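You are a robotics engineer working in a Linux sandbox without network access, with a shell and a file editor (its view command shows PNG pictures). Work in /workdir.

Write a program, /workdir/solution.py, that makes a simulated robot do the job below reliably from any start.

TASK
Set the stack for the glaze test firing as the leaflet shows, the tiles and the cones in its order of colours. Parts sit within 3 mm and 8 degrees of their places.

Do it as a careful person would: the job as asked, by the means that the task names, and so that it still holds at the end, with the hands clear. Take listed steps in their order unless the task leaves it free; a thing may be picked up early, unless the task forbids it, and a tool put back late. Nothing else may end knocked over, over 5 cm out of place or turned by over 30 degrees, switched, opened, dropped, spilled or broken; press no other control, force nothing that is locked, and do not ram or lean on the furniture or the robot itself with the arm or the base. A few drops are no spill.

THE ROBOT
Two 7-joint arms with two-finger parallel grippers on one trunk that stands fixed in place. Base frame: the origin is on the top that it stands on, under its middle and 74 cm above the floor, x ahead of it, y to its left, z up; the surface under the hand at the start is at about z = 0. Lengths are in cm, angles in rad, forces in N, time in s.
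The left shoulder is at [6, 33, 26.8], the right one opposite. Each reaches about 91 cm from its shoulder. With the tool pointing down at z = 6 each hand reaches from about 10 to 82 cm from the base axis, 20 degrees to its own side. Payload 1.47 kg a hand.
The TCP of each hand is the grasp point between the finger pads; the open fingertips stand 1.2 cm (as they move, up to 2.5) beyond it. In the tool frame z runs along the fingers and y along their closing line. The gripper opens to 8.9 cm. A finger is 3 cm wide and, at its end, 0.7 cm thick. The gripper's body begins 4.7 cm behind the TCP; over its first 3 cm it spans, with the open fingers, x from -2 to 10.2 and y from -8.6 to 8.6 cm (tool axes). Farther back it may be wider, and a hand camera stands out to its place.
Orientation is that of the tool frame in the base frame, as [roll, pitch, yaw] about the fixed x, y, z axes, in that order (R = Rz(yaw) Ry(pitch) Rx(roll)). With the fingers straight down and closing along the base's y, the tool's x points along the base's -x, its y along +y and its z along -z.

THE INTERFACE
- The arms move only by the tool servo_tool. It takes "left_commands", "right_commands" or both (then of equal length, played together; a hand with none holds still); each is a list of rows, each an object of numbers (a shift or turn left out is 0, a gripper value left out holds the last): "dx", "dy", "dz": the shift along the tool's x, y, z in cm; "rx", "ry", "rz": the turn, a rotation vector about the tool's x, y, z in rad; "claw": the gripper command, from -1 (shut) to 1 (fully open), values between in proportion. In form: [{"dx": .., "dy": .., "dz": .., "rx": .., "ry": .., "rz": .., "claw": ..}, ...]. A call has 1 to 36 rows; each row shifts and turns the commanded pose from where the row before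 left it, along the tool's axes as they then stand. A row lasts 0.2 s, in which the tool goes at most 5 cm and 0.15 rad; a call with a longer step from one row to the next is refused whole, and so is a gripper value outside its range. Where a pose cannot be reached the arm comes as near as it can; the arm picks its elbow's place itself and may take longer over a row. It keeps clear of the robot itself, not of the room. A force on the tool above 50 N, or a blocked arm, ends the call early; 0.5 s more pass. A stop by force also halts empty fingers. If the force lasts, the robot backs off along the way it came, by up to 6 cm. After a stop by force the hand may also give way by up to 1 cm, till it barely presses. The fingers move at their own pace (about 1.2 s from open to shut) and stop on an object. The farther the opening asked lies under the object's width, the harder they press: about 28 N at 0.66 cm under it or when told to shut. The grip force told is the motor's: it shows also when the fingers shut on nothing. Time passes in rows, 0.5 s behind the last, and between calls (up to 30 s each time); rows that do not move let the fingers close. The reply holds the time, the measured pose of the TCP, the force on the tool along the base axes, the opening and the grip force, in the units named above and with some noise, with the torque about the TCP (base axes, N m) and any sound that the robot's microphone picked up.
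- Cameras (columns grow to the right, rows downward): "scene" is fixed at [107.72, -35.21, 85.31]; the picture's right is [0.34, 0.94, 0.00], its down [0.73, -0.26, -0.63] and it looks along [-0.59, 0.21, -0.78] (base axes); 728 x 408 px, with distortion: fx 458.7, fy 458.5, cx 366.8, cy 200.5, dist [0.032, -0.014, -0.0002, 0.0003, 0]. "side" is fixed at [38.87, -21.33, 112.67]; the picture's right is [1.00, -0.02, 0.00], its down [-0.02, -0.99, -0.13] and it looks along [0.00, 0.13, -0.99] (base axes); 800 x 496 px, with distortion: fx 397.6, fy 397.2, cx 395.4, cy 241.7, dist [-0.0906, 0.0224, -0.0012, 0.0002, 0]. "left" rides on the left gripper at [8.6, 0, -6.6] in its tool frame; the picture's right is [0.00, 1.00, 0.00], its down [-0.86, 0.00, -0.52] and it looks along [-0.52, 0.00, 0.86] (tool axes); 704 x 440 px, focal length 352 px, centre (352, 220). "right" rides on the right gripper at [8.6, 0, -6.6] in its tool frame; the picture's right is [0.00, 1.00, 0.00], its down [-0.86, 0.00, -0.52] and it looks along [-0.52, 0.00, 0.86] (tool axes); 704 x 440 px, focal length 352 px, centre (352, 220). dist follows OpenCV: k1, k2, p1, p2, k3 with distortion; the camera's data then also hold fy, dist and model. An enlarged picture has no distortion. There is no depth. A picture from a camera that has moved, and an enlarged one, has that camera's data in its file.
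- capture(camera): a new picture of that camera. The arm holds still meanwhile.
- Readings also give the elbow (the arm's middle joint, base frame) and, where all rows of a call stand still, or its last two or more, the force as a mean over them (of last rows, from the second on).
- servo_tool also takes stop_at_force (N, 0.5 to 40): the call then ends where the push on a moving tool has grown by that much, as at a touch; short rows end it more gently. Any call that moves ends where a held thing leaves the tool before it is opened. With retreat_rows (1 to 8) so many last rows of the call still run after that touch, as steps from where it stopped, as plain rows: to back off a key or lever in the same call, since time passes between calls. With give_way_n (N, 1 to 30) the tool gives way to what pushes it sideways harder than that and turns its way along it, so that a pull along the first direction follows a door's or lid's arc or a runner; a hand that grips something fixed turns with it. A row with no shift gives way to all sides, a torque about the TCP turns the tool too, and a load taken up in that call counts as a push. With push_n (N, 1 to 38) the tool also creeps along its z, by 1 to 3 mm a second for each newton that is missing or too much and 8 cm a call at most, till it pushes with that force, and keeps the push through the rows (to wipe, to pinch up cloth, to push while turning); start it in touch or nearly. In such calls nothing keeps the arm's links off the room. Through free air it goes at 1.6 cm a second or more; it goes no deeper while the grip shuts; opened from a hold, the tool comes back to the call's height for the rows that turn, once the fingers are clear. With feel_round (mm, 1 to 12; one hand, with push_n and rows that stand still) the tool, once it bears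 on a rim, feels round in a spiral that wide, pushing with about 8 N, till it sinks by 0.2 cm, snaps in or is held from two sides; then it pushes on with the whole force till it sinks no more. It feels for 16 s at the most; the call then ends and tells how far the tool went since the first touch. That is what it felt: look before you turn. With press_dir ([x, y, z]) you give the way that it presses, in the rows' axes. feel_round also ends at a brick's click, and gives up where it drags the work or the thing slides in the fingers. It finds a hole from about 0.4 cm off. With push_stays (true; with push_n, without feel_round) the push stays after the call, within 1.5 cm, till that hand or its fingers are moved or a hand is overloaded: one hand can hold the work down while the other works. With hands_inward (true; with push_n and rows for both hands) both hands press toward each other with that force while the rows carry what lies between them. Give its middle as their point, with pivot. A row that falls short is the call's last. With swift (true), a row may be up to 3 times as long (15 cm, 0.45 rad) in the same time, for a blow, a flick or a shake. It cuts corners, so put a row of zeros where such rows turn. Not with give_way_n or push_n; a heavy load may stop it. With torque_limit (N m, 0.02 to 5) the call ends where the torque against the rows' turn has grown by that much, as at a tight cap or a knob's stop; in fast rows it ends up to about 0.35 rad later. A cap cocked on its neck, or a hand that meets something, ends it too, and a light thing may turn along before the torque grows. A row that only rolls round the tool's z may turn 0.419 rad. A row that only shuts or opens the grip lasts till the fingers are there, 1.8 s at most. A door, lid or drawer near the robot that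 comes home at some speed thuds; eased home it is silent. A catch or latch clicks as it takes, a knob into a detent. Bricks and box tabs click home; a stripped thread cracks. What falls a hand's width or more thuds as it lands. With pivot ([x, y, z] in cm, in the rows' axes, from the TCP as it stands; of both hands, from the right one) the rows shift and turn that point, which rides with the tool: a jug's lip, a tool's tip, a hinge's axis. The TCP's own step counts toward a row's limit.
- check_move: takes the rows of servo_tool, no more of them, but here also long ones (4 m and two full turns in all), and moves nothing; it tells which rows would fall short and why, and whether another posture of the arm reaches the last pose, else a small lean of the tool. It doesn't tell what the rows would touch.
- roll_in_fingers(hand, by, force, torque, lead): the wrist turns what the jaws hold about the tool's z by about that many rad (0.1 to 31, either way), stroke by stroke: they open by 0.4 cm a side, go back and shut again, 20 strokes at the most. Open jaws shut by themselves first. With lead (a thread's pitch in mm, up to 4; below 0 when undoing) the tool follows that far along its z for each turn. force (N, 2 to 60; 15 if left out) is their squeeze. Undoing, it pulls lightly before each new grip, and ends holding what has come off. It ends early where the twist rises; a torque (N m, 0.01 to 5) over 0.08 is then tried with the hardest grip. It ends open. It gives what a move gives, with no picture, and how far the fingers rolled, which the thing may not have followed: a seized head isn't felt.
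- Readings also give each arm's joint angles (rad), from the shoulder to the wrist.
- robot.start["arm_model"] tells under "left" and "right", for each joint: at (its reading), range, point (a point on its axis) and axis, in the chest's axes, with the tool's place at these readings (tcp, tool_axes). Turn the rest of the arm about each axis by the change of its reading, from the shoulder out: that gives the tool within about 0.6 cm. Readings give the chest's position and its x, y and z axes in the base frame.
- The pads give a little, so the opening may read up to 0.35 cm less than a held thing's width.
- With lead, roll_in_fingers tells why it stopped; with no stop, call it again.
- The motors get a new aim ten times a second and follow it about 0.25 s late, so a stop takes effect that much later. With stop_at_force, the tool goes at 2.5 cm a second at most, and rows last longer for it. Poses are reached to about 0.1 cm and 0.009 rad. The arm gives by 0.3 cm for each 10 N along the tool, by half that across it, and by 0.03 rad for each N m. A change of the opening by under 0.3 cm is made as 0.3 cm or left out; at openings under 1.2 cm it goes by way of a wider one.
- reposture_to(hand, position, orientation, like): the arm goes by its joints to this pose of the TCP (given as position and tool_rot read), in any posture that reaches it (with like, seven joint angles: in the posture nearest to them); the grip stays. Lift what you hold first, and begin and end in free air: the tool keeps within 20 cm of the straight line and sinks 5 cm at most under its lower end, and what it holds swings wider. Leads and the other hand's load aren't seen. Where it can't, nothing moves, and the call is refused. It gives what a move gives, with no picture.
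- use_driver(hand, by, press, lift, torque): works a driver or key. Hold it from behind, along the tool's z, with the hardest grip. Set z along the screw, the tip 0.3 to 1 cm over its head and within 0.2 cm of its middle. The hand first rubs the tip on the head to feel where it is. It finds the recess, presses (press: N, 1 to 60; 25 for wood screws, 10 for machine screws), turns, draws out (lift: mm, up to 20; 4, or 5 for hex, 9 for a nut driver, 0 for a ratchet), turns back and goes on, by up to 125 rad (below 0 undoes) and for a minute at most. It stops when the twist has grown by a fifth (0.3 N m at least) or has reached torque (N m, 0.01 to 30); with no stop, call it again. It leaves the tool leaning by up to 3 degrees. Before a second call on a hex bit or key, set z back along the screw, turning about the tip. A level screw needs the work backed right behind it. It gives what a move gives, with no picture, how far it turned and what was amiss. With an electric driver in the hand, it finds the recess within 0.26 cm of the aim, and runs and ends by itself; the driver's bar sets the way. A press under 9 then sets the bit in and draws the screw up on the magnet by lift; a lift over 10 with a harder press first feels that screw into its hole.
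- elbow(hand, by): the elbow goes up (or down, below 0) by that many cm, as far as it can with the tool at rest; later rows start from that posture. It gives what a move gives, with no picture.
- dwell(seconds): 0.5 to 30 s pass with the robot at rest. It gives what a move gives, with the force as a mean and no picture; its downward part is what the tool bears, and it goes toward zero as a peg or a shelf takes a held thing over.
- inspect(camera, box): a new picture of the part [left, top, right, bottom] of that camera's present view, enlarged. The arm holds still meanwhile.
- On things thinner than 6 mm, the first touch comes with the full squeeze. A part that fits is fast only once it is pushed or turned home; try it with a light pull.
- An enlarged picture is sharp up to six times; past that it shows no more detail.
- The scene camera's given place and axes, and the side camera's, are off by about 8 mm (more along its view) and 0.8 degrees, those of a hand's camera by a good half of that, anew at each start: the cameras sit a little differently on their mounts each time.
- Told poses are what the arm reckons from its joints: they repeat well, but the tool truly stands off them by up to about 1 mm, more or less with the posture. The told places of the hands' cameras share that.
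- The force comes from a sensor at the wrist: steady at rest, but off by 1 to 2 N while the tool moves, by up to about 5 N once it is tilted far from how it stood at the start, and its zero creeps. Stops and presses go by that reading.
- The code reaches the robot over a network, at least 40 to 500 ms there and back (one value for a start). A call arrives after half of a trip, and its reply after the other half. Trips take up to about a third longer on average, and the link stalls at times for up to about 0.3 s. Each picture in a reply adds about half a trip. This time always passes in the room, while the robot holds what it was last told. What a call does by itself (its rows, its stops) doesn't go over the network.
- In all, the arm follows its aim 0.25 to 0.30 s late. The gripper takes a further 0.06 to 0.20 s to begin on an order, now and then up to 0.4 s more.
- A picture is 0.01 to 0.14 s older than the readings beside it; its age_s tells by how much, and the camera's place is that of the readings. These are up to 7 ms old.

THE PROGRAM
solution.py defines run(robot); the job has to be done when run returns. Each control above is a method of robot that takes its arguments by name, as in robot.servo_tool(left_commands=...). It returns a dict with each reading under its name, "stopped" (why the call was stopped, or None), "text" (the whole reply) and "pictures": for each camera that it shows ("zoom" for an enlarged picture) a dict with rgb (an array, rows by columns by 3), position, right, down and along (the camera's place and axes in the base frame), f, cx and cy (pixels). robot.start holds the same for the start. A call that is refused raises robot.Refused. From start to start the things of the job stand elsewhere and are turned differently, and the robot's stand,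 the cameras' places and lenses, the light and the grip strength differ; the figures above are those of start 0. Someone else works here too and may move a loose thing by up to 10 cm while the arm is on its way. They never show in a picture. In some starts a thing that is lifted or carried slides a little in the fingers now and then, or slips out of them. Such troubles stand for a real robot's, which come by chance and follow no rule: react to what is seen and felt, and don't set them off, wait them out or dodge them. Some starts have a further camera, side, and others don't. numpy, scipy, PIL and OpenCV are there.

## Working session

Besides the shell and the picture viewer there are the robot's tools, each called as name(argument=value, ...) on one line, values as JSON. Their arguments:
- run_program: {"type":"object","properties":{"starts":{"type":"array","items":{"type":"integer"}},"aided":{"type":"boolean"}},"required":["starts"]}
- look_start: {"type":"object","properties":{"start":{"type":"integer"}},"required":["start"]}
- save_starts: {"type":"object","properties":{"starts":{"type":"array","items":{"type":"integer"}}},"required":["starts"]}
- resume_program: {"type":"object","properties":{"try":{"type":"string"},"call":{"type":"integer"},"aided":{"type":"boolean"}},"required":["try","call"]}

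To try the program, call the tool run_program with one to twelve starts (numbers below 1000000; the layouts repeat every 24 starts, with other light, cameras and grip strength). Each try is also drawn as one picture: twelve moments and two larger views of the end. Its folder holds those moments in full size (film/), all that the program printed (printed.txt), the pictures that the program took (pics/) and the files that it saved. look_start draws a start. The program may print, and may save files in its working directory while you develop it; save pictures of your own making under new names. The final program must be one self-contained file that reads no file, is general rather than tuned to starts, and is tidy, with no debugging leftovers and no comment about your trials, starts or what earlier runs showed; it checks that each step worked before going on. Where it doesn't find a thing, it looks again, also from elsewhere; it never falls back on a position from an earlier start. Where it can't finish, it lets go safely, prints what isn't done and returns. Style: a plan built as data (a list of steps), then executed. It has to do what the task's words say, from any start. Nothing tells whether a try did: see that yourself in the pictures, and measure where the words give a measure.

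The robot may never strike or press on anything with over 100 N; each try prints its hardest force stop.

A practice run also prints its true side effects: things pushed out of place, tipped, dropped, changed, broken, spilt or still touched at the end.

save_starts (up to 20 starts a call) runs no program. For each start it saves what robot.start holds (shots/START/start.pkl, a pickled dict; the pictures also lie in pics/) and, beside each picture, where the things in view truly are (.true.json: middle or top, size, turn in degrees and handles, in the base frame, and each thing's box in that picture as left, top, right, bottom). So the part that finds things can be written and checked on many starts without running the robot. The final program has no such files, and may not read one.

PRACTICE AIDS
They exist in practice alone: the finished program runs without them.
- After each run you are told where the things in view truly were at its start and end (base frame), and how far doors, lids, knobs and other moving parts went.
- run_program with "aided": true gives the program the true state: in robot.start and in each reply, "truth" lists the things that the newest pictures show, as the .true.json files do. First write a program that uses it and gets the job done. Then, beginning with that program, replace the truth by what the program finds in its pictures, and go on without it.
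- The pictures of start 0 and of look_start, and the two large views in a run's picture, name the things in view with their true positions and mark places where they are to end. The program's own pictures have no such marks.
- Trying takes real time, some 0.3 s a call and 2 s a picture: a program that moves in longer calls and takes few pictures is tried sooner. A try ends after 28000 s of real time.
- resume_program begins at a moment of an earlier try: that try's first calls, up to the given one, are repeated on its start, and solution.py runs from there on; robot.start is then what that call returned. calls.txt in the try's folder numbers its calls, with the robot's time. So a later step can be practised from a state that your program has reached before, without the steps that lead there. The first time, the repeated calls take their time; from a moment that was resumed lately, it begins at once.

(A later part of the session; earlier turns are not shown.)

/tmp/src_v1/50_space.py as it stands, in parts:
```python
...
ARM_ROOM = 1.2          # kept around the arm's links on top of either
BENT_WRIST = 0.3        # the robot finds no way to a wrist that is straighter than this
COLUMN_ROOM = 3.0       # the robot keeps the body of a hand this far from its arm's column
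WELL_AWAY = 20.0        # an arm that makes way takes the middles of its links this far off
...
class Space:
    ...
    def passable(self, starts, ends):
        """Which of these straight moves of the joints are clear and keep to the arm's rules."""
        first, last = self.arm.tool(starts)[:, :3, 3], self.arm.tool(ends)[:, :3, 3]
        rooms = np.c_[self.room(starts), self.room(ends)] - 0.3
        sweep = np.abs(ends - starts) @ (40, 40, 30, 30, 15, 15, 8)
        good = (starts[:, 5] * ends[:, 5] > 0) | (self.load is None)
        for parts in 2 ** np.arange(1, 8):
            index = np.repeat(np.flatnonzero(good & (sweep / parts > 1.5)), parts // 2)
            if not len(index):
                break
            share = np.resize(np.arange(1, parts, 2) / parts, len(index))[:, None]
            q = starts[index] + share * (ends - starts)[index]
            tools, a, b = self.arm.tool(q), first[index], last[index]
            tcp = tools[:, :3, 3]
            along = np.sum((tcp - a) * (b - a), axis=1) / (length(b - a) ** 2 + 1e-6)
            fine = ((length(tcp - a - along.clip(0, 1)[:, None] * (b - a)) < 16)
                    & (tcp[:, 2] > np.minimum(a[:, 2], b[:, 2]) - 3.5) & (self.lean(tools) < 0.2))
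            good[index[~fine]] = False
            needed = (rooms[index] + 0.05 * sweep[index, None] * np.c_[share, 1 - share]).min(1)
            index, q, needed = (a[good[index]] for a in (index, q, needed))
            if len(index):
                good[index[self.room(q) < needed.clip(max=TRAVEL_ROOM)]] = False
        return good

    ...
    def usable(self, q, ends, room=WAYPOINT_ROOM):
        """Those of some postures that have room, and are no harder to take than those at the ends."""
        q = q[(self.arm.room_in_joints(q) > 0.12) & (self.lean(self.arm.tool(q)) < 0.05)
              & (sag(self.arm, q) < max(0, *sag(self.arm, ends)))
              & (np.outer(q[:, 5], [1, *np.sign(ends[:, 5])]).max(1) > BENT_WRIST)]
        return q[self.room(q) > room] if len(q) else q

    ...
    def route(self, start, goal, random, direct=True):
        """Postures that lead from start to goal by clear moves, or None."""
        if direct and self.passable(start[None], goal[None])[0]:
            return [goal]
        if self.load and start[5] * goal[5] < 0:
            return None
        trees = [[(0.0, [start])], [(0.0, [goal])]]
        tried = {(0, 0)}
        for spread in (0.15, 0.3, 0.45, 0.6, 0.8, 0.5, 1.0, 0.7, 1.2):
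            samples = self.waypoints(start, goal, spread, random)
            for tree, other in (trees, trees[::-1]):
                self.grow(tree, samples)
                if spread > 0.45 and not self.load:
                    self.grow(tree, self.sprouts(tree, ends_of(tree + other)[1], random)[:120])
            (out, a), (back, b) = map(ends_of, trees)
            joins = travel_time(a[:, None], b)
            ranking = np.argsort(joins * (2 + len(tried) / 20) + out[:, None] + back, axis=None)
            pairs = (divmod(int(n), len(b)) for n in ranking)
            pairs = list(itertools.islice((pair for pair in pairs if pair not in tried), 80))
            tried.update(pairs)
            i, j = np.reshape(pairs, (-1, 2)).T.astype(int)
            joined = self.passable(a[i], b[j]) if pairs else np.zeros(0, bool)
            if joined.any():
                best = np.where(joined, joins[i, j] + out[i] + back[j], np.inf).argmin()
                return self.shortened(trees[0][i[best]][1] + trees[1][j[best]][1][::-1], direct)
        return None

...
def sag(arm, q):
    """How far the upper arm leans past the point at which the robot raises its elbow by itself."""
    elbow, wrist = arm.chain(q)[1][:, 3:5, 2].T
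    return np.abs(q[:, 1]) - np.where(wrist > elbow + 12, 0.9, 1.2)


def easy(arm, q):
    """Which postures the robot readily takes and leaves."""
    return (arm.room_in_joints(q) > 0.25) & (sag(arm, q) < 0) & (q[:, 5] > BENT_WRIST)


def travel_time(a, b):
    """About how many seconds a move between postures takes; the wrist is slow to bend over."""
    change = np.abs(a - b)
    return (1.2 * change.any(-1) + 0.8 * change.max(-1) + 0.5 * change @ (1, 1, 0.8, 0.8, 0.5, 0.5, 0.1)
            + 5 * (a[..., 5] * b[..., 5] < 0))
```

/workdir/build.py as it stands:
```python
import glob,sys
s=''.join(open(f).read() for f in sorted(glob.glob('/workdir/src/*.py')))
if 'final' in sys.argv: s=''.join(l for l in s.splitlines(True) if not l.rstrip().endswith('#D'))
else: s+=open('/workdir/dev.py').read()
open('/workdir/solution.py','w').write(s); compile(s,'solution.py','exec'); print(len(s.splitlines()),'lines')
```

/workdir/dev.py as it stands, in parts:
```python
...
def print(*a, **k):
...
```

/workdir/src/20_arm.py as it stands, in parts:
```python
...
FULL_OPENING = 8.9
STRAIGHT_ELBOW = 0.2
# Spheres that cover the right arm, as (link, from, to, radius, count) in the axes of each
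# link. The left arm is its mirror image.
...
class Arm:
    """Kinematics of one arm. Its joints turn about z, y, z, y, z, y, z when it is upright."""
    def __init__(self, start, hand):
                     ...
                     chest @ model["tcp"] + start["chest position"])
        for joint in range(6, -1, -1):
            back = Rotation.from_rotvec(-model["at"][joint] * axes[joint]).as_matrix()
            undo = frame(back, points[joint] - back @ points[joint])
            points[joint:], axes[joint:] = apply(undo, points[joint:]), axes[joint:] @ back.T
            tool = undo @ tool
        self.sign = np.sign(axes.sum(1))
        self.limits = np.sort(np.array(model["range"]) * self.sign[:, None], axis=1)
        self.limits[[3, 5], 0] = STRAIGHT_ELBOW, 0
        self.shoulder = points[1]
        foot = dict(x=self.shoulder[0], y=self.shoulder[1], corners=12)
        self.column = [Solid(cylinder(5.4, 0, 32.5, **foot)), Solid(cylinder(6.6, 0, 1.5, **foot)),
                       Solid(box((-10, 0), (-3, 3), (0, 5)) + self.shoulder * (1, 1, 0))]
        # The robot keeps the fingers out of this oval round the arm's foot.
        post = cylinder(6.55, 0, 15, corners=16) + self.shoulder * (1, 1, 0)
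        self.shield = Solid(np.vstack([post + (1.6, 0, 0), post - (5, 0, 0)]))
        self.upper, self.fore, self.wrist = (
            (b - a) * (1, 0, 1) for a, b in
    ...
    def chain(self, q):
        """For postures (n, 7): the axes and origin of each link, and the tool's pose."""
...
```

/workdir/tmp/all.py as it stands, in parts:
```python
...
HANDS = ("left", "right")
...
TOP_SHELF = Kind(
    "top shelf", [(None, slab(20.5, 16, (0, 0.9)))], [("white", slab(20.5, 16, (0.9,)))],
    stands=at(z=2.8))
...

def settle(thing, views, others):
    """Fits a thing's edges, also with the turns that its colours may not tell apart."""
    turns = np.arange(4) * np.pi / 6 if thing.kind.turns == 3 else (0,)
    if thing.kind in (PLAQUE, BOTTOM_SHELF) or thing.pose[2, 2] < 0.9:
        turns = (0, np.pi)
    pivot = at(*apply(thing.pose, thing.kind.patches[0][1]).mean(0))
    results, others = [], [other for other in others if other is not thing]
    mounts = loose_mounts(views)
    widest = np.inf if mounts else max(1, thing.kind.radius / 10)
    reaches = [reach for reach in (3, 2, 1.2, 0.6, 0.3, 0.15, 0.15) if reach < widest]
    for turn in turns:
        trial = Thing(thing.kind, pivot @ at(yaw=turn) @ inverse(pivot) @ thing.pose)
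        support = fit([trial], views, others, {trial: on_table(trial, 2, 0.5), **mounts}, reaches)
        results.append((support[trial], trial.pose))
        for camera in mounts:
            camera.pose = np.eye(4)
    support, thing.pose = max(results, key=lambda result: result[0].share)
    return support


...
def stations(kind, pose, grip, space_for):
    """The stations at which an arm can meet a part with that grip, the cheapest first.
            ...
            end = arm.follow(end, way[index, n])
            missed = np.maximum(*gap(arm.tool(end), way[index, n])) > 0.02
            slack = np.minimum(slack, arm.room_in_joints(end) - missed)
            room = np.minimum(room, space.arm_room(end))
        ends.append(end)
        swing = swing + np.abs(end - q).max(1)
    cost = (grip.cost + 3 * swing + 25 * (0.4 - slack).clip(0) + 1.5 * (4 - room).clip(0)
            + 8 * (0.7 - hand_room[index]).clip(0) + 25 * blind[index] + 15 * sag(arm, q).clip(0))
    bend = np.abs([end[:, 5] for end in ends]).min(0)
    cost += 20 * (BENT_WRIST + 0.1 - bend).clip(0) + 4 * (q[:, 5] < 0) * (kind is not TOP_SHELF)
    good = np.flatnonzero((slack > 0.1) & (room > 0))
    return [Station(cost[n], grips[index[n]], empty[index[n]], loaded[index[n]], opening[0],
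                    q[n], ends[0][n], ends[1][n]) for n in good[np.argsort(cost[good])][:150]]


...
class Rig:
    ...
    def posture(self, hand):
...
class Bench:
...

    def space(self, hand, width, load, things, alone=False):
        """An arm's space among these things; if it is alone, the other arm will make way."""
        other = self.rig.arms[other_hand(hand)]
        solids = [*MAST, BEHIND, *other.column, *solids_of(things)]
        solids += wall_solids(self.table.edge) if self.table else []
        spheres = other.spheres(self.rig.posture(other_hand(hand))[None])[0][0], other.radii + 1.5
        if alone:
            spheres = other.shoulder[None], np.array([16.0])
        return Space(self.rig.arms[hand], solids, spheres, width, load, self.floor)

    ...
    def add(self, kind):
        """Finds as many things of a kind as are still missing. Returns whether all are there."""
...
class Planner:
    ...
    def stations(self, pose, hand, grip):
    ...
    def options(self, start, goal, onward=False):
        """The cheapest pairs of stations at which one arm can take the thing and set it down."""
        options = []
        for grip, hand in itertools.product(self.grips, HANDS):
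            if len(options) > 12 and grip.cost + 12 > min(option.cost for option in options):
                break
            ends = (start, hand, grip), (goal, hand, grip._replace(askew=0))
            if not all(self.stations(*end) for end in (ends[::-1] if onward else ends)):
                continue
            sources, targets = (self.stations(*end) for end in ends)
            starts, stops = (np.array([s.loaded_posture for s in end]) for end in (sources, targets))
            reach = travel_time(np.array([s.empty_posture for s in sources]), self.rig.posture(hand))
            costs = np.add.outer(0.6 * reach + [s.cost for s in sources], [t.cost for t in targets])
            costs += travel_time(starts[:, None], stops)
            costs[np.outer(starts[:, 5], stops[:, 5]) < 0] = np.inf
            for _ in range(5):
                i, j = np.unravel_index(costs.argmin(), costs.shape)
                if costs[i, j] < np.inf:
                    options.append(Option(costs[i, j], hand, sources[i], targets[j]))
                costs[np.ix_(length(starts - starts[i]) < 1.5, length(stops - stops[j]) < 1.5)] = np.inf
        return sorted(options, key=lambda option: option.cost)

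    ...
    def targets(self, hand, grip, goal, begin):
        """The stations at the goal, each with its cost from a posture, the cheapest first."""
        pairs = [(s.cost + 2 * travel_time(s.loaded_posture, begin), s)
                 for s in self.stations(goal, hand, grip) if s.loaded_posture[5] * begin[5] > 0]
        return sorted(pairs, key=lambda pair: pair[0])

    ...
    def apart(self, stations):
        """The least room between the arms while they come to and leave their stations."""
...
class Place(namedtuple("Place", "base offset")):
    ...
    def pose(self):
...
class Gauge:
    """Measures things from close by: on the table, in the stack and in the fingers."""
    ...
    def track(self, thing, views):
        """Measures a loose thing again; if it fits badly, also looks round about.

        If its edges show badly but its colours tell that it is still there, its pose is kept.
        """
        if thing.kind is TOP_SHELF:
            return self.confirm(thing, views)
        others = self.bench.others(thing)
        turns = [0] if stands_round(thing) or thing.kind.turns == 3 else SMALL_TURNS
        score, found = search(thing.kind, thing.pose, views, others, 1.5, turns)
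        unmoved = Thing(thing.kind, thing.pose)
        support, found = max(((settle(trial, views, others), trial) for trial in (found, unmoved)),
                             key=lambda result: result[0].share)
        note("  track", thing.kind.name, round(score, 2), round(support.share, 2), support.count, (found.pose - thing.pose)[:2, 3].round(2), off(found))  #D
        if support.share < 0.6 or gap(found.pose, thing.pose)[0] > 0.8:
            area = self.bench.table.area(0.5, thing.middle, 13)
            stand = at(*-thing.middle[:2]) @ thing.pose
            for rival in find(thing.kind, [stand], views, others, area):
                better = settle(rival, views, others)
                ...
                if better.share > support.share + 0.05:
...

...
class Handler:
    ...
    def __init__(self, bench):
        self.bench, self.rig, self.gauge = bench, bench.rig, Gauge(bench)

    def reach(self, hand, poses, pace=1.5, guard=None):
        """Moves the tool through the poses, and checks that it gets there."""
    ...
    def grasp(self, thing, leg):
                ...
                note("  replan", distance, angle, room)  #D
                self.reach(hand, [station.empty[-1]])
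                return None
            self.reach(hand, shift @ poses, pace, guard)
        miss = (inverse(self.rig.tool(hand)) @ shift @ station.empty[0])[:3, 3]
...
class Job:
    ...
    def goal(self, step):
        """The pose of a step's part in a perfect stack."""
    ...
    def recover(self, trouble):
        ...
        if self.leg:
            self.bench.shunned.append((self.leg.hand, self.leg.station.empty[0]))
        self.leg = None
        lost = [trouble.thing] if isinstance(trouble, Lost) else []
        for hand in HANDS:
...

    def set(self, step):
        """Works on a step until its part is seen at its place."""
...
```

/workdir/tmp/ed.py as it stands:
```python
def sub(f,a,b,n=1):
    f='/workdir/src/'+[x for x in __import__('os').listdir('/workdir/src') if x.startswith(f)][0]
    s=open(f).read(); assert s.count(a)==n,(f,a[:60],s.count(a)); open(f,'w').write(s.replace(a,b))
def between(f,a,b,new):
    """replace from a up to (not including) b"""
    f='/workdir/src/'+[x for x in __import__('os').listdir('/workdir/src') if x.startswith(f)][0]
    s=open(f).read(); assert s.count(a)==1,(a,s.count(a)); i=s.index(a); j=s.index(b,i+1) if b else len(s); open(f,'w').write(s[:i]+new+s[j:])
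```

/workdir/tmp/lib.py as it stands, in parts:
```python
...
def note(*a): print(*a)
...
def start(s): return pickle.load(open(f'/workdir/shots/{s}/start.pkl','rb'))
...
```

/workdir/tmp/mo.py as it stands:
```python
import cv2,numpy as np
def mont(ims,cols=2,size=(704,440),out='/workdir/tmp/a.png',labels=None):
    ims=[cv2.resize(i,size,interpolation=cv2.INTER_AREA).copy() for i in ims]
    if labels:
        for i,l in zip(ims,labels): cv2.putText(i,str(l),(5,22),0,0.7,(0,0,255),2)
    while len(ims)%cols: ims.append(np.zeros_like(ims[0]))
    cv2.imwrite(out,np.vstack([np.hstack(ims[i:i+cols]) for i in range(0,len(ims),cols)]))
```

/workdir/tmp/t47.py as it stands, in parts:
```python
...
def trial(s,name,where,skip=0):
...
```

```bash
cd /workdir/tmp && cat > t116.py <<'E'
from lib import *
rows=pickle.load(open('repos.pkl','rb')); st=start(0); arms={h:Arm(st,h) for h in HANDS}
R=[r for r in rows if not r['ref'] and not r['stop'] and r['sag']>-0.15]
for r in R:
    a=arms[r['h']]; o=a.chain(r['like'][None])[1][0]; r['ez'],r['wz']=o[3,2],o[4,2]
for r in sorted(R,key=lambda r:-r['disp'])[:42]: print(r['run'][:3],round(r['disp']),'sag',round(r['sag'],2),'q2',round(r['like'][1],2),'q4',round(r['like'][3],1),'q6',round(r['like'][5],1),'e',round(r['ez']),'w',round(r['wz']),end=' | ')
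print()
d=np.array([r['wz']-r['ez'] for r in R]); q2=np.abs([r['like'][1] for r in R]); D=np.array([r['disp'] for r in R])
for a,b in zip([-60,-10,0,6,12,20],[-10,0,6,12,20,60]):
    print(a,b,[(lo,((d>=a)&(d<b)&(q2>=lo)&(q2<lo+.1)).sum(),((d>=a)&(d<b)&(q2>=lo)&(q2<lo+.1)&(D>4.5)).sum()) for lo in (.8,.9,1.,1.1,1.2,1.3,1.4)])
E
python t116.py
```

```text
024 30 sag 0.07 q2 -0.97 q4 2.1 q6 1.5 e 48 w 68 | 024 23 sag 0.21 q2 -1.11 q4 2.2 q6 2.1 e 44 w 68 | 019 22 sag 0.18 q2 -1.08 q4 1.6 q6 1.3 e 45 w 78 | 016 22 sag -0.06 q2 1.14 q4 2.5 q6 0.5 e 41 w 43 | 025 22 sag 0.22 q2 -1.12 q4 2.1 q6 2.0 e 44 w 70 | 025 22 sag 0.18 q2 -1.08 q4 1.8 q6 1.3 e 45 w 76 | 021 21 sag 0.17 q2 -1.07 q4 1.7 q6 2.3 e 45 w 77 | 016 20 sag 0.1 q2 -1.0 q4 1.9 q6 1.9 e 47 w 73 | 018 19 sag 0.2 q2 1.1 q4 1.4 q6 1.9 e 41 w 54 | 022 19 sag 0.11 q2 -1.01 q4 1.3 q6 2.2 e 45 w 73 | 025 19 sag 0.3 q2 1.2 q4 1.3 q6 2.3 e 41 w 68 | 019 17 sag 0.13 q2 1.03 q4 1.9 q6 2.1 e 46 w 71 | 015 16 sag 0.08 q2 0.98 q4 1.4 q6 1.8 e 44 w 56 | 026 16 sag 0.25 q2 1.15 q4 1.3 q6 2.6 e 43 w 75 | 018 15 sag 0.16 q2 1.06 q4 1.4 q6 2.6 e 45 w 74 | 015 14 sag 0.98 q2 -1.88 q4 2.7 q6 1.1 e 20 w 37 | 019 14 sag 0.2 q2 -1.1 q4 1.9 q6 2.2 e 45 w 73 | 022 14 sag 0.18 q2 -1.08 q4 1.6 q6 2.0 e 44 w 69 | 018 14 sag 0.17 q2 -1.07 q4 1.9 q6 2.0 e 45 w 71 | 025 12 sag 0.24 q2 -1.14 q4 1.5 q6 2.5 e 43 w 72 | 025 11 sag 0.21 q2 -1.11 q4 1.7 q6 2.3 e 44 w 70 | 021 11 sag 0.11 q2 -1.01 q4 2.0 q6 1.7 e 47 w 71 | 016 11 sag 0.13 q2 -1.03 q4 1.6 q6 2.0 e 45 w 69 | 022 10 sag 0.12 q2 -1.02 q4 1.9 q6 1.7 e 46 w 71 | 024 10 sag -0.09 q2 0.81 q4 0.1 q6 1.8 e 43 w 71 | 015 9 sag 0.24 q2 -1.14 q4 1.8 q6 1.9 e 43 w 68 | 018 9 sag 0.06 q2 0.96 q4 1.5 q6 1.8 e 47 w 75 | 028 9 sag -0.03 q2 0.87 q4 1.3 q6 1.9 e 46 w 61 | 026 9 sag 0.14 q2 -1.04 q4 0.6 q6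 1.4 e 46 w 74 | 019 9 sag 0.21 q2 -1.11 q4 1.8 q6 2.0 e 44 w 69 | 019 8 sag 0.07 q2 -0.97 q4 1.2 q6 2.0 e 46 w 69 | 024 8 sag 0.12 q2 -1.02 q4 1.4 q6 1.4 e 44 w 61 | 019 8 sag 0.2 q2 -1.1 q4 1.6 q6 1.8 e 43 w 67 | 022 8 sag 0.3 q2 1.2 q4 1.9 q6 1.5 e 41 w 60 | 018 7 sag -0.06 q2 -0.84 q4 1.6 q6 2.0 e 49 w 73 | 025 7 sag 0.2 q2 -1.1 q4 1.8 q6 2.0 e 44 w 69 | 022 7 sag 0.05 q2 0.95 q4 1.2 q6 2.4 e 47 w 78 | 015 6 sag 0.15 q2 -1.05 q4 1.8 q6 1.9 e 45 w 69 | 016 6 sag 0.15 q2 -1.05 q4 1.8 q6 1.9 e 45 w 69 | 021 6 sag 0.24 q2 1.14 q4 1.7 q6 2.1 e 43 w 68 | 018 5 sag 0.02 q2 -0.92 q4 1.8 q6 1.8 e 48 w 68 | 026 5 sag 0.11 q2 -1.01 q4 1.6 q6 1.9 e 45 w 68 | 
-60 -10 [(0.8, 0, 0), (0.9, 0, 0), (1.0, 13, 0), (1.1, 38, 0), (1.2, 2, 0), (1.3, 1, 0), (1.4, 0, 0)]
-10 0 [(0.8, 0, 0), (0.9, 0, 0), (1.0, 379, 0), (1.1, 351, 0), (1.2, 74, 0), (1.3, 1, 0), (1.4, 1, 0)]
0 6 [(0.8, 0, 0), (0.9, 0, 0), (1.0, 248, 0), (1.1, 250, 1), (1.2, 21, 0), (1.3, 1, 0), (1.4, 3, 0)]
6 12 [(0.8, 0, 0), (0.9, 0, 0), (1.0, 130, 0), (1.1, 157, 0), (1.2, 3, 0), (1.3, 1, 0), (1.4, 1, 0)]
12 20 [(0.8, 158, 1), (0.9, 104, 1), (1.0, 113, 2), (1.1, 99, 1), (1.2, 2, 0), (1.3, 0, 0), (1.4, 0, 0)]
20 60 [(0.8, 77, 3), (0.9, 76, 6), (1.0, 83, 18), (1.1, 65, 12), (1.2, 0, 0), (1.3, 0, 0), (1.4, 0, 0)]
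```

```bash
cd /workdir/tmp && python - <<'E'
from ed import *
sub('20','''        self.limits[[3, 5], 0] = STRAIGHT_ELBOW, 0
''','''        self.limits[[3, 5], 0] = LEAST_BENDS
''')
sub('20','''STRAIGHT_ELBOW = 0.2
''','''# The elbow and the wrist are kept bent to one side; else the robot may swing to another posture.
LEAST_BENDS = (0.2, 0.1)
''')
sub('50','''BENT_WRIST = 0.3        # the robot finds no way to a wrist that is straighter than this
''','')
sub('50','''        good = (starts[:, 5] * ends[:, 5] > 0) | (self.load is None)
''','''        good = np.ones(len(starts), bool)
''')
sub('50','''              & (sag(self.arm, q) < max(0, *sag(self.arm, ends)))
              & (np.outer(q[:, 5], [1, *np.sign(ends[:, 5])]).max(1) > BENT_WRIST)]
''','''              & (sag(self.arm, q) < max(0, *sag(self.arm, ends)))]
''')
sub('50','''        if self.load and start[5] * goal[5] < 0:
            return None
''','')
sub('50',''' & (sag(arm, q) < 0) & (q[:, 5] > BENT_WRIST)''',''' & (sag(arm, q) < 0)''')
sub('50','''np.where(wrist > elbow + 12, 0.9, 1.2)''','''np.where(wrist > elbow + 12, 0.8, 1.2)''')
between('50','''    """About how many seconds a move between postures takes; the wrist''',None,'''    """About how many seconds a move between postures takes."""
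    change = np.abs(a - b)
    return 1.2 * change.any(-1) + 0.8 * change.max(-1) + 0.5 * change @ (1, 1, 0.8, 0.8, 0.5, 0.5, 0.1)


''')
sub('55','''    bend = np.abs([end[:, 5] for end in ends]).min(0)
    cost += 20 * (BENT_WRIST + 0.1 - bend).clip(0) + 4 * (q[:, 5] < 0) * (kind is not TOP_SHELF)
''','')
sub('75','''            costs[np.outer(starts[:, 5], stops[:, 5]) < 0] = np.inf
''','')
sub('75','''        pairs = [(s.cost + 2 * travel_time(s.loaded_posture, begin), s)
                 for s in self.stations(goal, hand, grip) if s.loaded_posture[5] * begin[5] > 0]
''','''        pairs = [(station.cost + 2 * travel_time(station.loaded_posture, begin), station)
                 for station in self.stations(goal, hand, grip)]
''')
# lying things keep their direction
sub('45','''def settle(thing, views, others):
    """Fits a thing's edges, also with the turns that its colours may not tell apart."""
''','''def settle(thing, views, others, trust=0.0):
    """Fits a thing's edges, also with the turns that its colours may not tell apart.

    Turned end for end, it has to show better by the trust that is put in its present pose.
    """
''')
sub('45','''        results.append((support[trial], trial.pose))
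''','''        results.append((support[trial].share - trust * (turn == np.pi), support[trial], trial.pose))
''')
sub('45','''    support, thing.pose = max(results, key=lambda result: result[0].share)
''','''    if trust and len(results) == 2: note("   ends", [round(r[1].share, 2) for r in results])  #D
    _, support, thing.pose = max(results, key=lambda result: result[0])
''')
sub('80','''        support, found = max(((settle(trial, views, others), trial) for trial in (found, unmoved)),
''','''        support, found = max(((settle(trial, views, others, 0.2), trial) for trial in (found, unmoved)),
''')
sub('80','''                self.reach(hand, [station.empty[-1]])
                return None
''','''                self.bench.shun(leg)
                self.reach(hand, [station.empty[-1]])
                return None
''')
sub('70','''    def space(self, hand, width, load, things, alone=False):''','''    def shun(self, leg):
        """Makes the station at the end of a leg a last resort."""
        self.shunned.append((leg.hand, leg.station.empty[0]))

    def space(self, hand, width, load, things, alone=False):''')
sub('99','''            self.bench.shunned.append((self.leg.hand, self.leg.station.empty[0]))
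''','''            self.bench.shun(self.leg)
''')
E
tail -c 300 ../src/50_space.py; cd ..; python build.py final; python tmp/lint.py; sed -n '/^def aligned/,/^def /p' src/*.py; sed -n '/^def symmetries/,/^def /p' src/*.py; sed -n '/^def resting_poses/,/^def \|^class /p' src/*.py
```

```text
 and leaves."""
    return (arm.room_in_joints(q) > 0.25) & (sag(arm, q) < 0)


def travel_time(a, b):
    """About how many seconds a move between postures takes."""
    change = np.abs(a - b)
    return 1.2 * change.any(-1) + 0.8 * change.max(-1) + 0.5 * change @ (1, 1, 0.8, 0.8, 0.5, 0.5, 0.1)


2755 lines
unused globals ['_', 'run']
stored only set()
long []
2756 lines
def aligned(kind, pose, like):
    """The pose, turned by that symmetry of the kind which brings it nearest to another pose."""
    poses = pose @ symmetries(kind, 360)
    return poses[gap(poses, like)[1].argmin()]


def resting_poses(kind):
def symmetries(kind, round_count=24):
    count = kind.turns or round_count
    return frame(spin(2, np.arange(count) * 2 * np.pi / count))


def aligned(kind, pose, like):
def resting_poses(kind):
    """The poses in which a thing may stand or lie on something level, over the origin."""
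    poses = [kind.stands]
    for fall in kind.falls:
        turn = frame(spin(*fall))
        poses.append(at(*-turn[:2, :3] @ kind.middle, -apply(turn, kind.corners)[:, 2].min()) @ turn)
    return poses


def triangle(side, z, x=0.0, y=0.0):
```

```bash
cd /workdir/tmp && python - <<'E'
from ed import *
sub('80','''                self.bench.shun(leg)
                self.reach(hand, [station.empty[-1]])
''','''                if thing in self.replanned:
                    self.bench.shun(leg)
                self.replanned.add(thing)
                self.reach(hand, [station.empty[-1]])
''')
sub('80','''        self.bench, self.rig, self.gauge = bench, bench.rig, Gauge(bench)
''','''        self.bench, self.rig, self.gauge = bench, bench.rig, Gauge(bench)
        self.replanned = set()      # things that were once found off their planned station
''')
E
cd ..
python build.py final; python tmp/lint.py; python build.py; cd tmp; export OMP_NUM_THREADS=1; nohup sh -c 'python kin.py 0 1 4 5 6 8 9 10 11 12 16 17 20 22' > k3.txt 2>&1 &
```

```text
2758 lines
unused globals ['_', 'run']
stored only set()
long []
2759 lines
2885 lines
```

run_program(starts=[134,141,139,110,119,124], aided=true)

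```text
start 134: the program ran to its end; ended at 950 s after 517 calls; force stops 0; side effects: none; picture: runs/032_start134/film.png
truly, at the start (base frame, cm): marked bottom shelf middle [57.7, -7.7, 0.8], turned -77.0 degrees; spigot prop middle [41.4, -11.3, 3.0], turned 109.0 degrees; prop extension middle [51.5, 15.6, 1.4], turned -152.0 degrees; spigot prop middle [30.1, 6.2, 3.0], turned 90.0 degrees; prop extension middle [35.2, 22.1, 1.4], turned -67.0 degrees; spigot prop middle [21.3, -9.7, 3.0], turned -119.0 degrees; prop extension middle [26.9, -0.6, 1.4], turned 74.0 degrees; slotted tile setter middle [19.7, 22.7, 1.0], turned 106.0 degrees; blue trial tile middle [35.5, 14.5, 3.6], turned 0.0 degrees; green trial tile middle [41.3, 14.5, 3.6], turned 0.0 degrees; red trial tile middle [29.7, 14.5, 3.6], turned 0.0 degrees; thin top shelf middle [88.9, 7.9, 3.3], turned -5.0 degrees; cone plaque middle [61.3, 16.0, 0.8], turned 143.0 degrees; yellow witness cone middle [86.1, -19.4, 3.0], turned 56.0 degrees; pink witness cone middle [71.3, -21.2, 3.0], turned -90.0 degrees; grey witness cone middle [72.3, 5.4, 3.0], turned -118.0 degrees
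truly, at the end (base frame, cm): marked bottom shelf middle [57.7, -7.7, 0.8], turned -77.0 degrees; spigot prop middle [63.8, -6.5, 4.6], turned 107.0 degrees; prop extension middle [63.8, -6.5, 8.0], turned -174.0 degrees; spigot prop middle [49.9, -1.0, 4.6], turned 72.0 degrees; prop extension middle [53.4, -17.2, 8.0], turned -144.0 degrees; spigot prop middle [53.4, -17.3, 4.6], turned 30.0 degrees; prop extension middle [50.0, -1.0, 8.0], turned 42.0 degrees; slotted tile setter middle [57.5, -7.8, 2.6], turned -77.0 degrees; blue trial tile middle [56.4, -3.0, 5.2], turned -78.0 degrees; green trial tile middle [57.5, -7.7, 5.2], turned -77.0 degrees; red trial tile middle [58.6, -12.6, 5.2], turned -77.0 degrees; thin top shelf middle [57.8, -7.7, 9.9], turned -78.0 degrees; cone plaque middle [53.8, -6.7, 11.1], turned -78.0 degrees; yellow witness cone middle [52.7, -3.4, 13.9], turned 41.0 degrees; pink witness cone middle [53.8, -6.6, 13.9], turned -77.0 degrees; grey witness cone middle [54.2, -10.2, 13.9], turned 163.0 degrees
sim 950 real 1770 cpu 180 calls 513

start 141: the program ran to its end; ended at 1001 s after 505 calls; force stops 0; side effects: none; picture: runs/032_start141/film.png
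truly, at the start (base frame, cm): marked bottom shelf middle [40.0, 0.5, 0.8], turned 0.0 degrees; spigot prop middle [39.5, -14.4, 3.0], turned 48.0 degrees; prop extension middle [14.8, -4.1, 1.4], turned 153.0 degrees; spigot prop middle [30.5, -25.0, 3.0], turned 52.0 degrees; prop extension middle [-3.9, -11.1, 1.4], turned 76.0 degrees; spigot prop middle [24.8, -0.7, 3.0], turned 13.0 degrees; prop extension middle [4.2, -8.4, 1.4], turned 138.0 degrees; slotted tile setter middle [2.3, -19.8, 1.0], turned 8.0 degrees; blue trial tile middle [14.2, 10.9, 3.6], turned 8.0 degrees; green trial tile middle [20.0, 11.7, 3.6], turned 8.0 degrees; red trial tile middle [8.5, 10.0, 3.6], turned 8.0 degrees; thin top shelf middle [67.8, 7.6, 3.3], turned -17.0 degrees; cone plaque middle [47.1, -27.2, 0.8], turned -75.0 degrees; yellow witness cone middle [34.9, -12.1, 3.0], turned -2.0 degrees; pink witness cone middle [49.7, 15.5, 3.0], turned 80.0 degrees; grey witness cone middle [82.6, 5.0, 3.0], turned -16.0 degrees
truly, at the end (base frame, cm): marked bottom shelf middle [40.0, 0.5, 0.8], turned 0.0 degrees; spigot prop middle [31.7, -5.6, 4.6], turned 63.0 degrees; prop extension middle [40.0, 6.7, 8.0], turned 152.0 degrees; spigot prop middle [48.3, -5.7, 4.6], turned 82.0 degrees; prop extension middle [48.3, -5.7, 8.0], turned -61.0 degrees; spigot prop middle [40.0, 6.8, 4.6], turned -18.0 degrees; prop extension middle [31.7, -5.6, 8.0], turned 78.0 degrees; slotted tile setter middle [40.0, 0.3, 2.6], turned -180.0 degrees; blue trial tile middle [35.1, 0.3, 5.2], turned 0.0 degrees; green trial tile middle [40.1, 0.3, 5.2], turned 0.0 degrees; red trial tile middle [44.9, 0.4, 5.2], turned 0.0 degrees; thin top shelf middle [40.1, 0.6, 9.9], turned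 0.0 degrees; cone plaque middle [38.0, -3.2, 11.1], turned 0.0 degrees; yellow witness cone middle [34.7, -3.3, 13.9], turned 1.0 degrees; pink witness cone middle [37.8, -3.6, 13.9], turned 120.0 degrees; grey witness cone middle [41.2, -3.2, 13.9], turned 1.0 degrees
sim 1001 real 1918 cpu 194 calls 505

start 139: the program ran to its end; ended at 861 s after 444 calls; force stops 0; side effects: none; picture: runs/032_start139/film.png
truly, at the start (base frame, cm): marked bottom shelf middle [49.2, 7.3, 0.8], turned 0.0 degrees; spigot prop middle [30.9, 0.6, 3.0], turned 104.0 degrees; prop extension middle [17.1, -2.8, 1.4], turned -8.0 degrees; spigot prop middle [22.3, 31.7, 3.0], turned -6.0 degrees; prop extension middle [2.7, -11.4, 1.4], turned 179.0 degrees; spigot prop middle [17.5, -8.0, 3.0], turned 79.0 degrees; prop extension middle [28.2, 22.9, 1.4], turned 76.0 degrees; slotted tile setter middle [17.0, 5.5, 1.0], turned 162.0 degrees; blue trial tile middle [24.5, 15.3, 3.6], turned -1.0 degrees; green trial tile middle [30.3, 15.2, 3.6], turned -1.0 degrees; red trial tile middle [18.7, 15.5, 3.6], turned -1.0 degrees; thin top shelf middle [79.1, 7.1, 3.3], turned -17.0 degrees; cone plaque middle [64.4, -25.0, 0.8], turned -57.0 degrees; yellow witness cone middle [64.6, -3.8, 3.0], turned -92.0 degrees; pink witness cone middle [53.3, -19.1, 3.0], turned -173.0 degrees; grey witness cone middle [68.8, -12.8, 3.0], turned 81.0 degrees
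truly, at the end (base frame, cm): marked bottom shelf middle [49.2, 7.3, 0.8], turned 0.0 degrees; spigot prop middle [49.3, 13.4, 4.6], turned 60.0 degrees; prop extension middle [41.1, 1.1, 8.0], turned -45.0 degrees; spigot prop middle [57.5, 1.0, 4.6], turned -20.0 degrees; prop extension middle [57.5, 1.0, 8.0], turned 29.0 degrees; spigot prop middle [41.0, 1.1, 4.6], turned 64.0 degrees; prop extension middle [49.2, 13.4, 8.0], turned 60.0 degrees; slotted tile setter middle [49.3, 7.0, 2.6], turned 180.0 degrees; blue trial tile middle [44.4, 7.1, 5.2], turned 0.0 degrees; green trial tile middle [49.3, 7.1, 5.2], turned 0.0 degrees; red trial tile middle [54.2, 7.0, 5.2], turned 0.0 degrees; thin top shelf middle [49.2, 7.3, 9.9], turned 180.0 degrees; cone plaque middle [47.2, 3.7, 11.1], turned 0.0 degrees; yellow witness cone middle [44.2, 3.3, 13.9], turned -121.0 degrees; pink witness cone middle [47.5, 3.3, 13.9], turned -120.0 degrees; grey witness cone middle [50.2, 3.3, 13.9], turned 120.0 degrees
sim 860 real 1694 cpu 162 calls 444

start 110: the program ran to its end; ended at 936 s after 442 calls; force stops 0; side effects: none; picture: runs/032_start110/film.png
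truly, at the start (base frame, cm): marked bottom shelf middle [57.7, -7.7, 0.8], turned -77.0 degrees; spigot prop middle [41.4, -11.3, 3.0], turned 109.0 degrees; prop extension middle [51.5, 15.7, 1.4], turned -152.0 degrees; spigot prop middle [30.1, 6.2, 3.0], turned 90.0 degrees; prop extension middle [35.2, 22.1, 1.4], turned -67.0 degrees; spigot prop middle [21.3, -9.7, 3.0], turned -119.0 degrees; prop extension middle [26.9, -0.5, 1.4], turned 74.0 degrees; slotted tile setter middle [19.7, 22.7, 1.0], turned 106.0 degrees; blue trial tile middle [35.5, 14.5, 3.6], turned 0.0 degrees; green trial tile middle [41.3, 14.5, 3.6], turned 0.0 degrees; red trial tile middle [29.7, 14.5, 3.6], turned 0.0 degrees; thin top shelf middle [88.9, 7.9, 3.3], turned -5.0 degrees; cone plaque middle [61.3, 16.0, 0.8], turned 143.0 degrees; yellow witness cone middle [86.1, -19.4, 3.0], turned 56.0 degrees; pink witness cone middle [71.3, -21.2, 3.0], turned -90.0 degrees; grey witness cone middle [72.3, 5.4, 3.0], turned -118.0 degrees
truly, at the end (base frame, cm): marked bottom shelf middle [57.7, -7.7, 0.8], turned -77.0 degrees; spigot prop middle [63.7, -6.4, 4.6], turned 107.0 degrees; prop extension middle [63.7, -6.3, 8.0], turned -169.0 degrees; spigot prop middle [49.8, -1.0, 4.6], turned 72.0 degrees; prop extension middle [53.5, -17.1, 8.0], turned -145.0 degrees; spigot prop middle [53.5, -17.1, 4.6], turned -121.0 degrees; prop extension middle [49.8, -0.9, 8.0], turned 42.0 degrees; slotted tile setter middle [57.5, -7.7, 2.6], turned 103.0 degrees; blue trial tile middle [56.4, -3.0, 5.2], turned -78.0 degrees; green trial tile middle [57.5, -7.7, 5.2], turned -77.0 degrees; red trial tile middle [58.5, -12.5, 5.2], turned -77.0 degrees; thin top shelf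 middle [57.8, -7.7, 9.9], turned -78.0 degrees; cone plaque middle [53.8, -6.5, 11.1], turned -78.0 degrees; yellow witness cone middle [52.7, -3.3, 13.9], turned 42.0 degrees; pink witness cone middle [53.9, -6.5, 13.9], turned -77.0 degrees; grey witness cone middle [54.2, -10.0, 13.9], turned 162.0 degrees
sim 936 real 1720 cpu 144 calls 442

start 119: the program ran to its end; ended at 962 s after 505 calls; force stops 0; side effects: none; picture: runs/032_start119/film.png
truly, at the start (base frame, cm): marked bottom shelf middle [37.2, -21.0, 0.8], turned -46.0 degrees; spigot prop middle [19.0, -26.7, 3.0], turned 70.0 degrees; prop extension middle [9.1, -6.8, 1.4], turned -41.0 degrees; spigot prop middle [2.8, 12.5, 3.0], turned 108.0 degrees; prop extension middle [2.0, -12.0, 1.4], turned -118.0 degrees; spigot prop middle [15.6, -15.9, 3.0], turned -58.0 degrees; prop extension middle [29.8, 18.7, 1.4], turned 156.0 degrees; slotted tile setter middle [19.1, -6.4, 1.0], turned -42.0 degrees; blue trial tile middle [22.8, 0.9, 3.6], turned -57.0 degrees; green trial tile middle [25.9, -4.0, 3.6], turned -57.0 degrees; red trial tile middle [19.7, 5.8, 3.6], turned -57.0 degrees; thin top shelf middle [60.6, -35.3, 3.3], turned -43.0 degrees; cone plaque middle [72.1, -48.0, 0.8], turned 36.0 degrees; yellow witness cone middle [40.7, -39.6, 3.0], turned -75.0 degrees; pink witness cone middle [33.1, -34.7, 3.0], turned -46.0 degrees; grey witness cone middle [42.3, -55.7, 3.0], turned 29.0 degrees
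truly, at the end (base frame, cm): marked bottom shelf middle [37.2, -21.0, 0.8], turned -46.0 degrees; spigot prop middle [41.7, -16.7, 4.6], turned -20.0 degrees; prop extension middle [41.6, -16.7, 8.0], turned -27.0 degrees; spigot prop middle [38.7, -31.2, 4.6], turned -163.0 degrees; prop extension middle [27.0, -19.3, 8.0], turned -164.0 degrees; spigot prop middle [27.0, -19.4, 4.6], turned -73.0 degrees; prop extension middle [38.7, -31.2, 8.0], turned 50.0 degrees; slotted tile setter middle [37.1, -21.1, 2.6], turned -46.0 degrees; blue trial tile middle [33.7, -17.6, 5.2], turned -46.0 degrees; green trial tile middle [37.1, -21.1, 5.2], turned 134.0 degrees; red trial tile middle [40.5, -24.7, 5.2], turned -46.0 degrees; thin top shelf middle [37.3, -21.0, 9.9], turned -46.0 degrees; cone plaque middle [33.3, -22.0, 11.1], turned -46.0 degrees; yellow witness cone middle [31.1, -19.7, 13.9], turned -45.0 degrees; pink witness cone middle [33.1, -22.5, 13.9], turned -166.0 degrees; grey witness cone middle [35.0, -24.4, 13.9], turned 74.0 degrees
sim 962 real 1877 cpu 194 calls 505

start 124: the program ran to its end; ended at 918 s after 449 calls; force stops 0; side effects: none; picture: runs/032_start124/film.png
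truly, at the start (base frame, cm): marked bottom shelf middle [29.7, -18.4, 0.8], turned -92.0 degrees; spigot prop middle [15.1, -14.0, 3.0], turned 110.0 degrees; prop extension middle [43.0, -29.4, 1.4], turned 49.0 degrees; spigot prop middle [9.6, -6.5, 3.0], turned -91.0 degrees; prop extension middle [43.7, 23.1, 1.4], turned -54.0 degrees; spigot prop middle [58.7, 9.3, 3.0], turned 83.0 degrees; prop extension middle [36.9, 21.1, 1.4], turned 165.0 degrees; slotted tile setter middle [31.2, 5.6, 1.0], turned -129.0 degrees; blue trial tile middle [44.7, 9.4, 3.6], turned -96.0 degrees; green trial tile middle [44.2, 3.6, 3.6], turned -96.0 degrees; red trial tile middle [45.3, 15.2, 3.6], turned -96.0 degrees; thin top shelf middle [37.4, -46.2, 3.3], turned -102.0 degrees; cone plaque middle [20.3, -38.4, 0.8], turned -53.0 degrees; yellow witness cone middle [35.9, -62.5, 3.0], turned -22.0 degrees; pink witness cone middle [10.3, -18.8, 3.0], turned 50.0 degrees; grey witness cone middle [10.7, -58.2, 3.0], turned 150.0 degrees
truly, at the end (base frame, cm): marked bottom shelf middle [29.7, -18.4, 0.8], turned -92.0 degrees; spigot prop middle [36.0, -18.7, 4.6], turned 77.0 degrees; prop extension middle [36.0, -18.6, 8.0], turned 62.0 degrees; spigot prop middle [23.8, -9.9, 4.6], turned -78.0 degrees; prop extension middle [23.1, -26.4, 8.0], turned 79.0 degrees; prop extension middle [23.8, -9.9, 8.0], turned 118.0 degrees; slotted tile setter middle [29.5, -18.5, 2.6], turned -93.0 degrees; blue trial tile middle [29.7, -13.5, 5.2], turned -93.0 degrees; green trial tile middle [29.5, -18.5, 5.2], turned -93.0 degrees; red trial tile middle [29.3, -23.4, 5.2], turned -93.0 degrees; thin top shelf middle [29.7, -18.5, 9.9], turned -92.0 degrees;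 cone plaque middle [26.1, -16.4, 11.1], turned -93.0 degrees; yellow witness cone middle [25.9, -13.0, 13.9], turned 27.0 degrees; pink witness cone middle [25.7, -16.2, 13.9], turned 27.0 degrees; grey witness cone middle [25.9, -19.6, 13.9], turned -93.0 degrees; trial cup middle [32.6, -20.6, 13.0], turned 161.0 degrees
sim 917 real 1687 cpu 181 calls 444
```

```bash
cd /workdir && . tmp/lg.sh; pr 032 130 12; cat tmp/k3.txt | cut -c1-200; grep -h "ends" runs/032*/log.txt | awk '{print $5,$6}' | tr '\n' ' '; cd tmp; python fin.py 032 | cut -c1-200; python t77.py 032 | cut -c1-200
```

```text
== runs/032_start110
[417] NUDGE cup 0.18 right 1
[442] PRINT The stack is set as the leaflet shows it.
== runs/032_start119
[177] NUDGE prop 2 0.18 left 3
[463] NUDGE cup 0.16 left 1
[505] PRINT The stack is set as the leaflet shows it.
== runs/032_start124
[254] NUDGE prop 2 0.17 left 1
[267] NUDGE prop 3 0.22 right 5
[393] REFUSED reposture_to it found no way there; nothing moved
[397] PRINT grey cone: the right arm does not get there.
[444] PRINT The stack is set as the leaflet shows it.
== runs/032_start134
[175] NUDGE prop 2 0.17 left 1
[202] STOPPED servo_tool stopped in row 7 (right hand): the held thing left the tool; the commanded pose is now the measured one
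[202] PRINT prop 3: the right hand was stopped: stopped in row 7 (right hand): the held thing left the tool; the commanded pose is
[204] PRINT The prop has slipped out of the fingers.
[211] relocated prop [ 0.7 -2.5 -3. ] 0.0 ERR[-0.02 -0.01 0. ] 0.0
[214] REFUSED reposture_to it found no way there; nothing moved
[322] NUDGE prop 3 0.21 right 1
[513] PRINT The stack is set as the leaflet shows it.
== runs/032_start139
[402] NUDGE plaque 0.19 right 4
[444] PRINT The stack is set as the leaflet shows it.
== runs/032_start141
[253] rival 0.89 100 [-0.06 -5.13] ERR[-0.04 -0. 0. ] 0.0
[253] replan 5.118799189068184 0.0 0.7354302181132915
[283] NUDGE prop 1 0.16 right 1
[487] NUDGE cup 0.26 right 1
[505] PRINT The stack is set as the leaflet shows it.
0 0 cpu 92 way 24 moves 94 t 239 []
1 0 cpu 120 way 16 moves 80 t 201 []
4 0 cpu 135 way 19 moves 75 t 187 []
5 0 cpu 83 way 13 moves 80 t 199 []
6 0 cpu 84 way 16 moves 85 t 209 []
8 0 cpu 97 way 25 moves 89 t 238 []
9 0 cpu 129 way 27 moves 89 t 212 []
10 0 cpu 82 way 16 moves 81 t 209 []
11 0 cpu 90 way 15 moves 81 t 207 []
12 0 cpu 80 way 18 moves 75 t 190 []
16 0 cpu 114 way 17 moves 83 t 193 []
17 0 cpu 108 way 33 moves 94 t 246 ['handover']
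20 0 cpu 87 way 11 moves 78 t 199 []
22 0 cpu 77 way 15 moves 77 t 194 []
[0.89, 0.68] [0.88, 0.68] [0.83, 0.68] [0.83, 0.68] [0.87, 0.67] [0.87, 0.67] [0.87, 0.68] [0.87, 0.68] [0.9, 0.62] [0.9, 0.62] [0.88, 0.62] [0.88, 0.62] [0.7, 0.73] [0.7, 0.73] [0.85, 0.71] [0.85, 0.71] [0.9, 0.69] [0.9, 0.69] [0.84, 0.69] [0.84, 0.69] [0.9, 0.67] [0.9, 0.67] [0.82, 0.67] [0.82, 0.67] [0.9, 0.67] [0.9, 0.67] [0.85, 0.63] [0.85, 0.63] start110 set 0.05 tile 0.11 prop 0.10 ext 0.11 top 0.10 plq 0.08 plq/t 0.06 cone 0.18
start119 set 0.06 tile 0.06 prop 0.21 ext 0.21 top 0.10 plq 0.10 plq/t 0.07 cone 0.13
start124 set 0.11 tile 0.11 prop 0.23 ext 0.14 top 0.10 plq 0.14 plq/t 0.08 cone 0.19
start134 set 0.06 tile 0.08 prop 0.20 ext 0.21 top 0.10 plq 0.15 plq/t 0.22 cone 0.23
start139 set 0.14 tile 0.14 prop 0.14 ext 0.20 top 0.00 plq 0.00 plq/t 0.00 cone 0.07
start141 set 0.00 tile 0.10 prop 0.10 ext 0.10 top 0.14 plq 0.10 plq/t 0.22 cone 0.21
032_start124 [] refused [(393, 32), (393, 39), (393, 43), (397, 21), (397, 20)]
032_start134 [] refused [(214, 19), (215, 19), (216, 19), (225, 19)]
```

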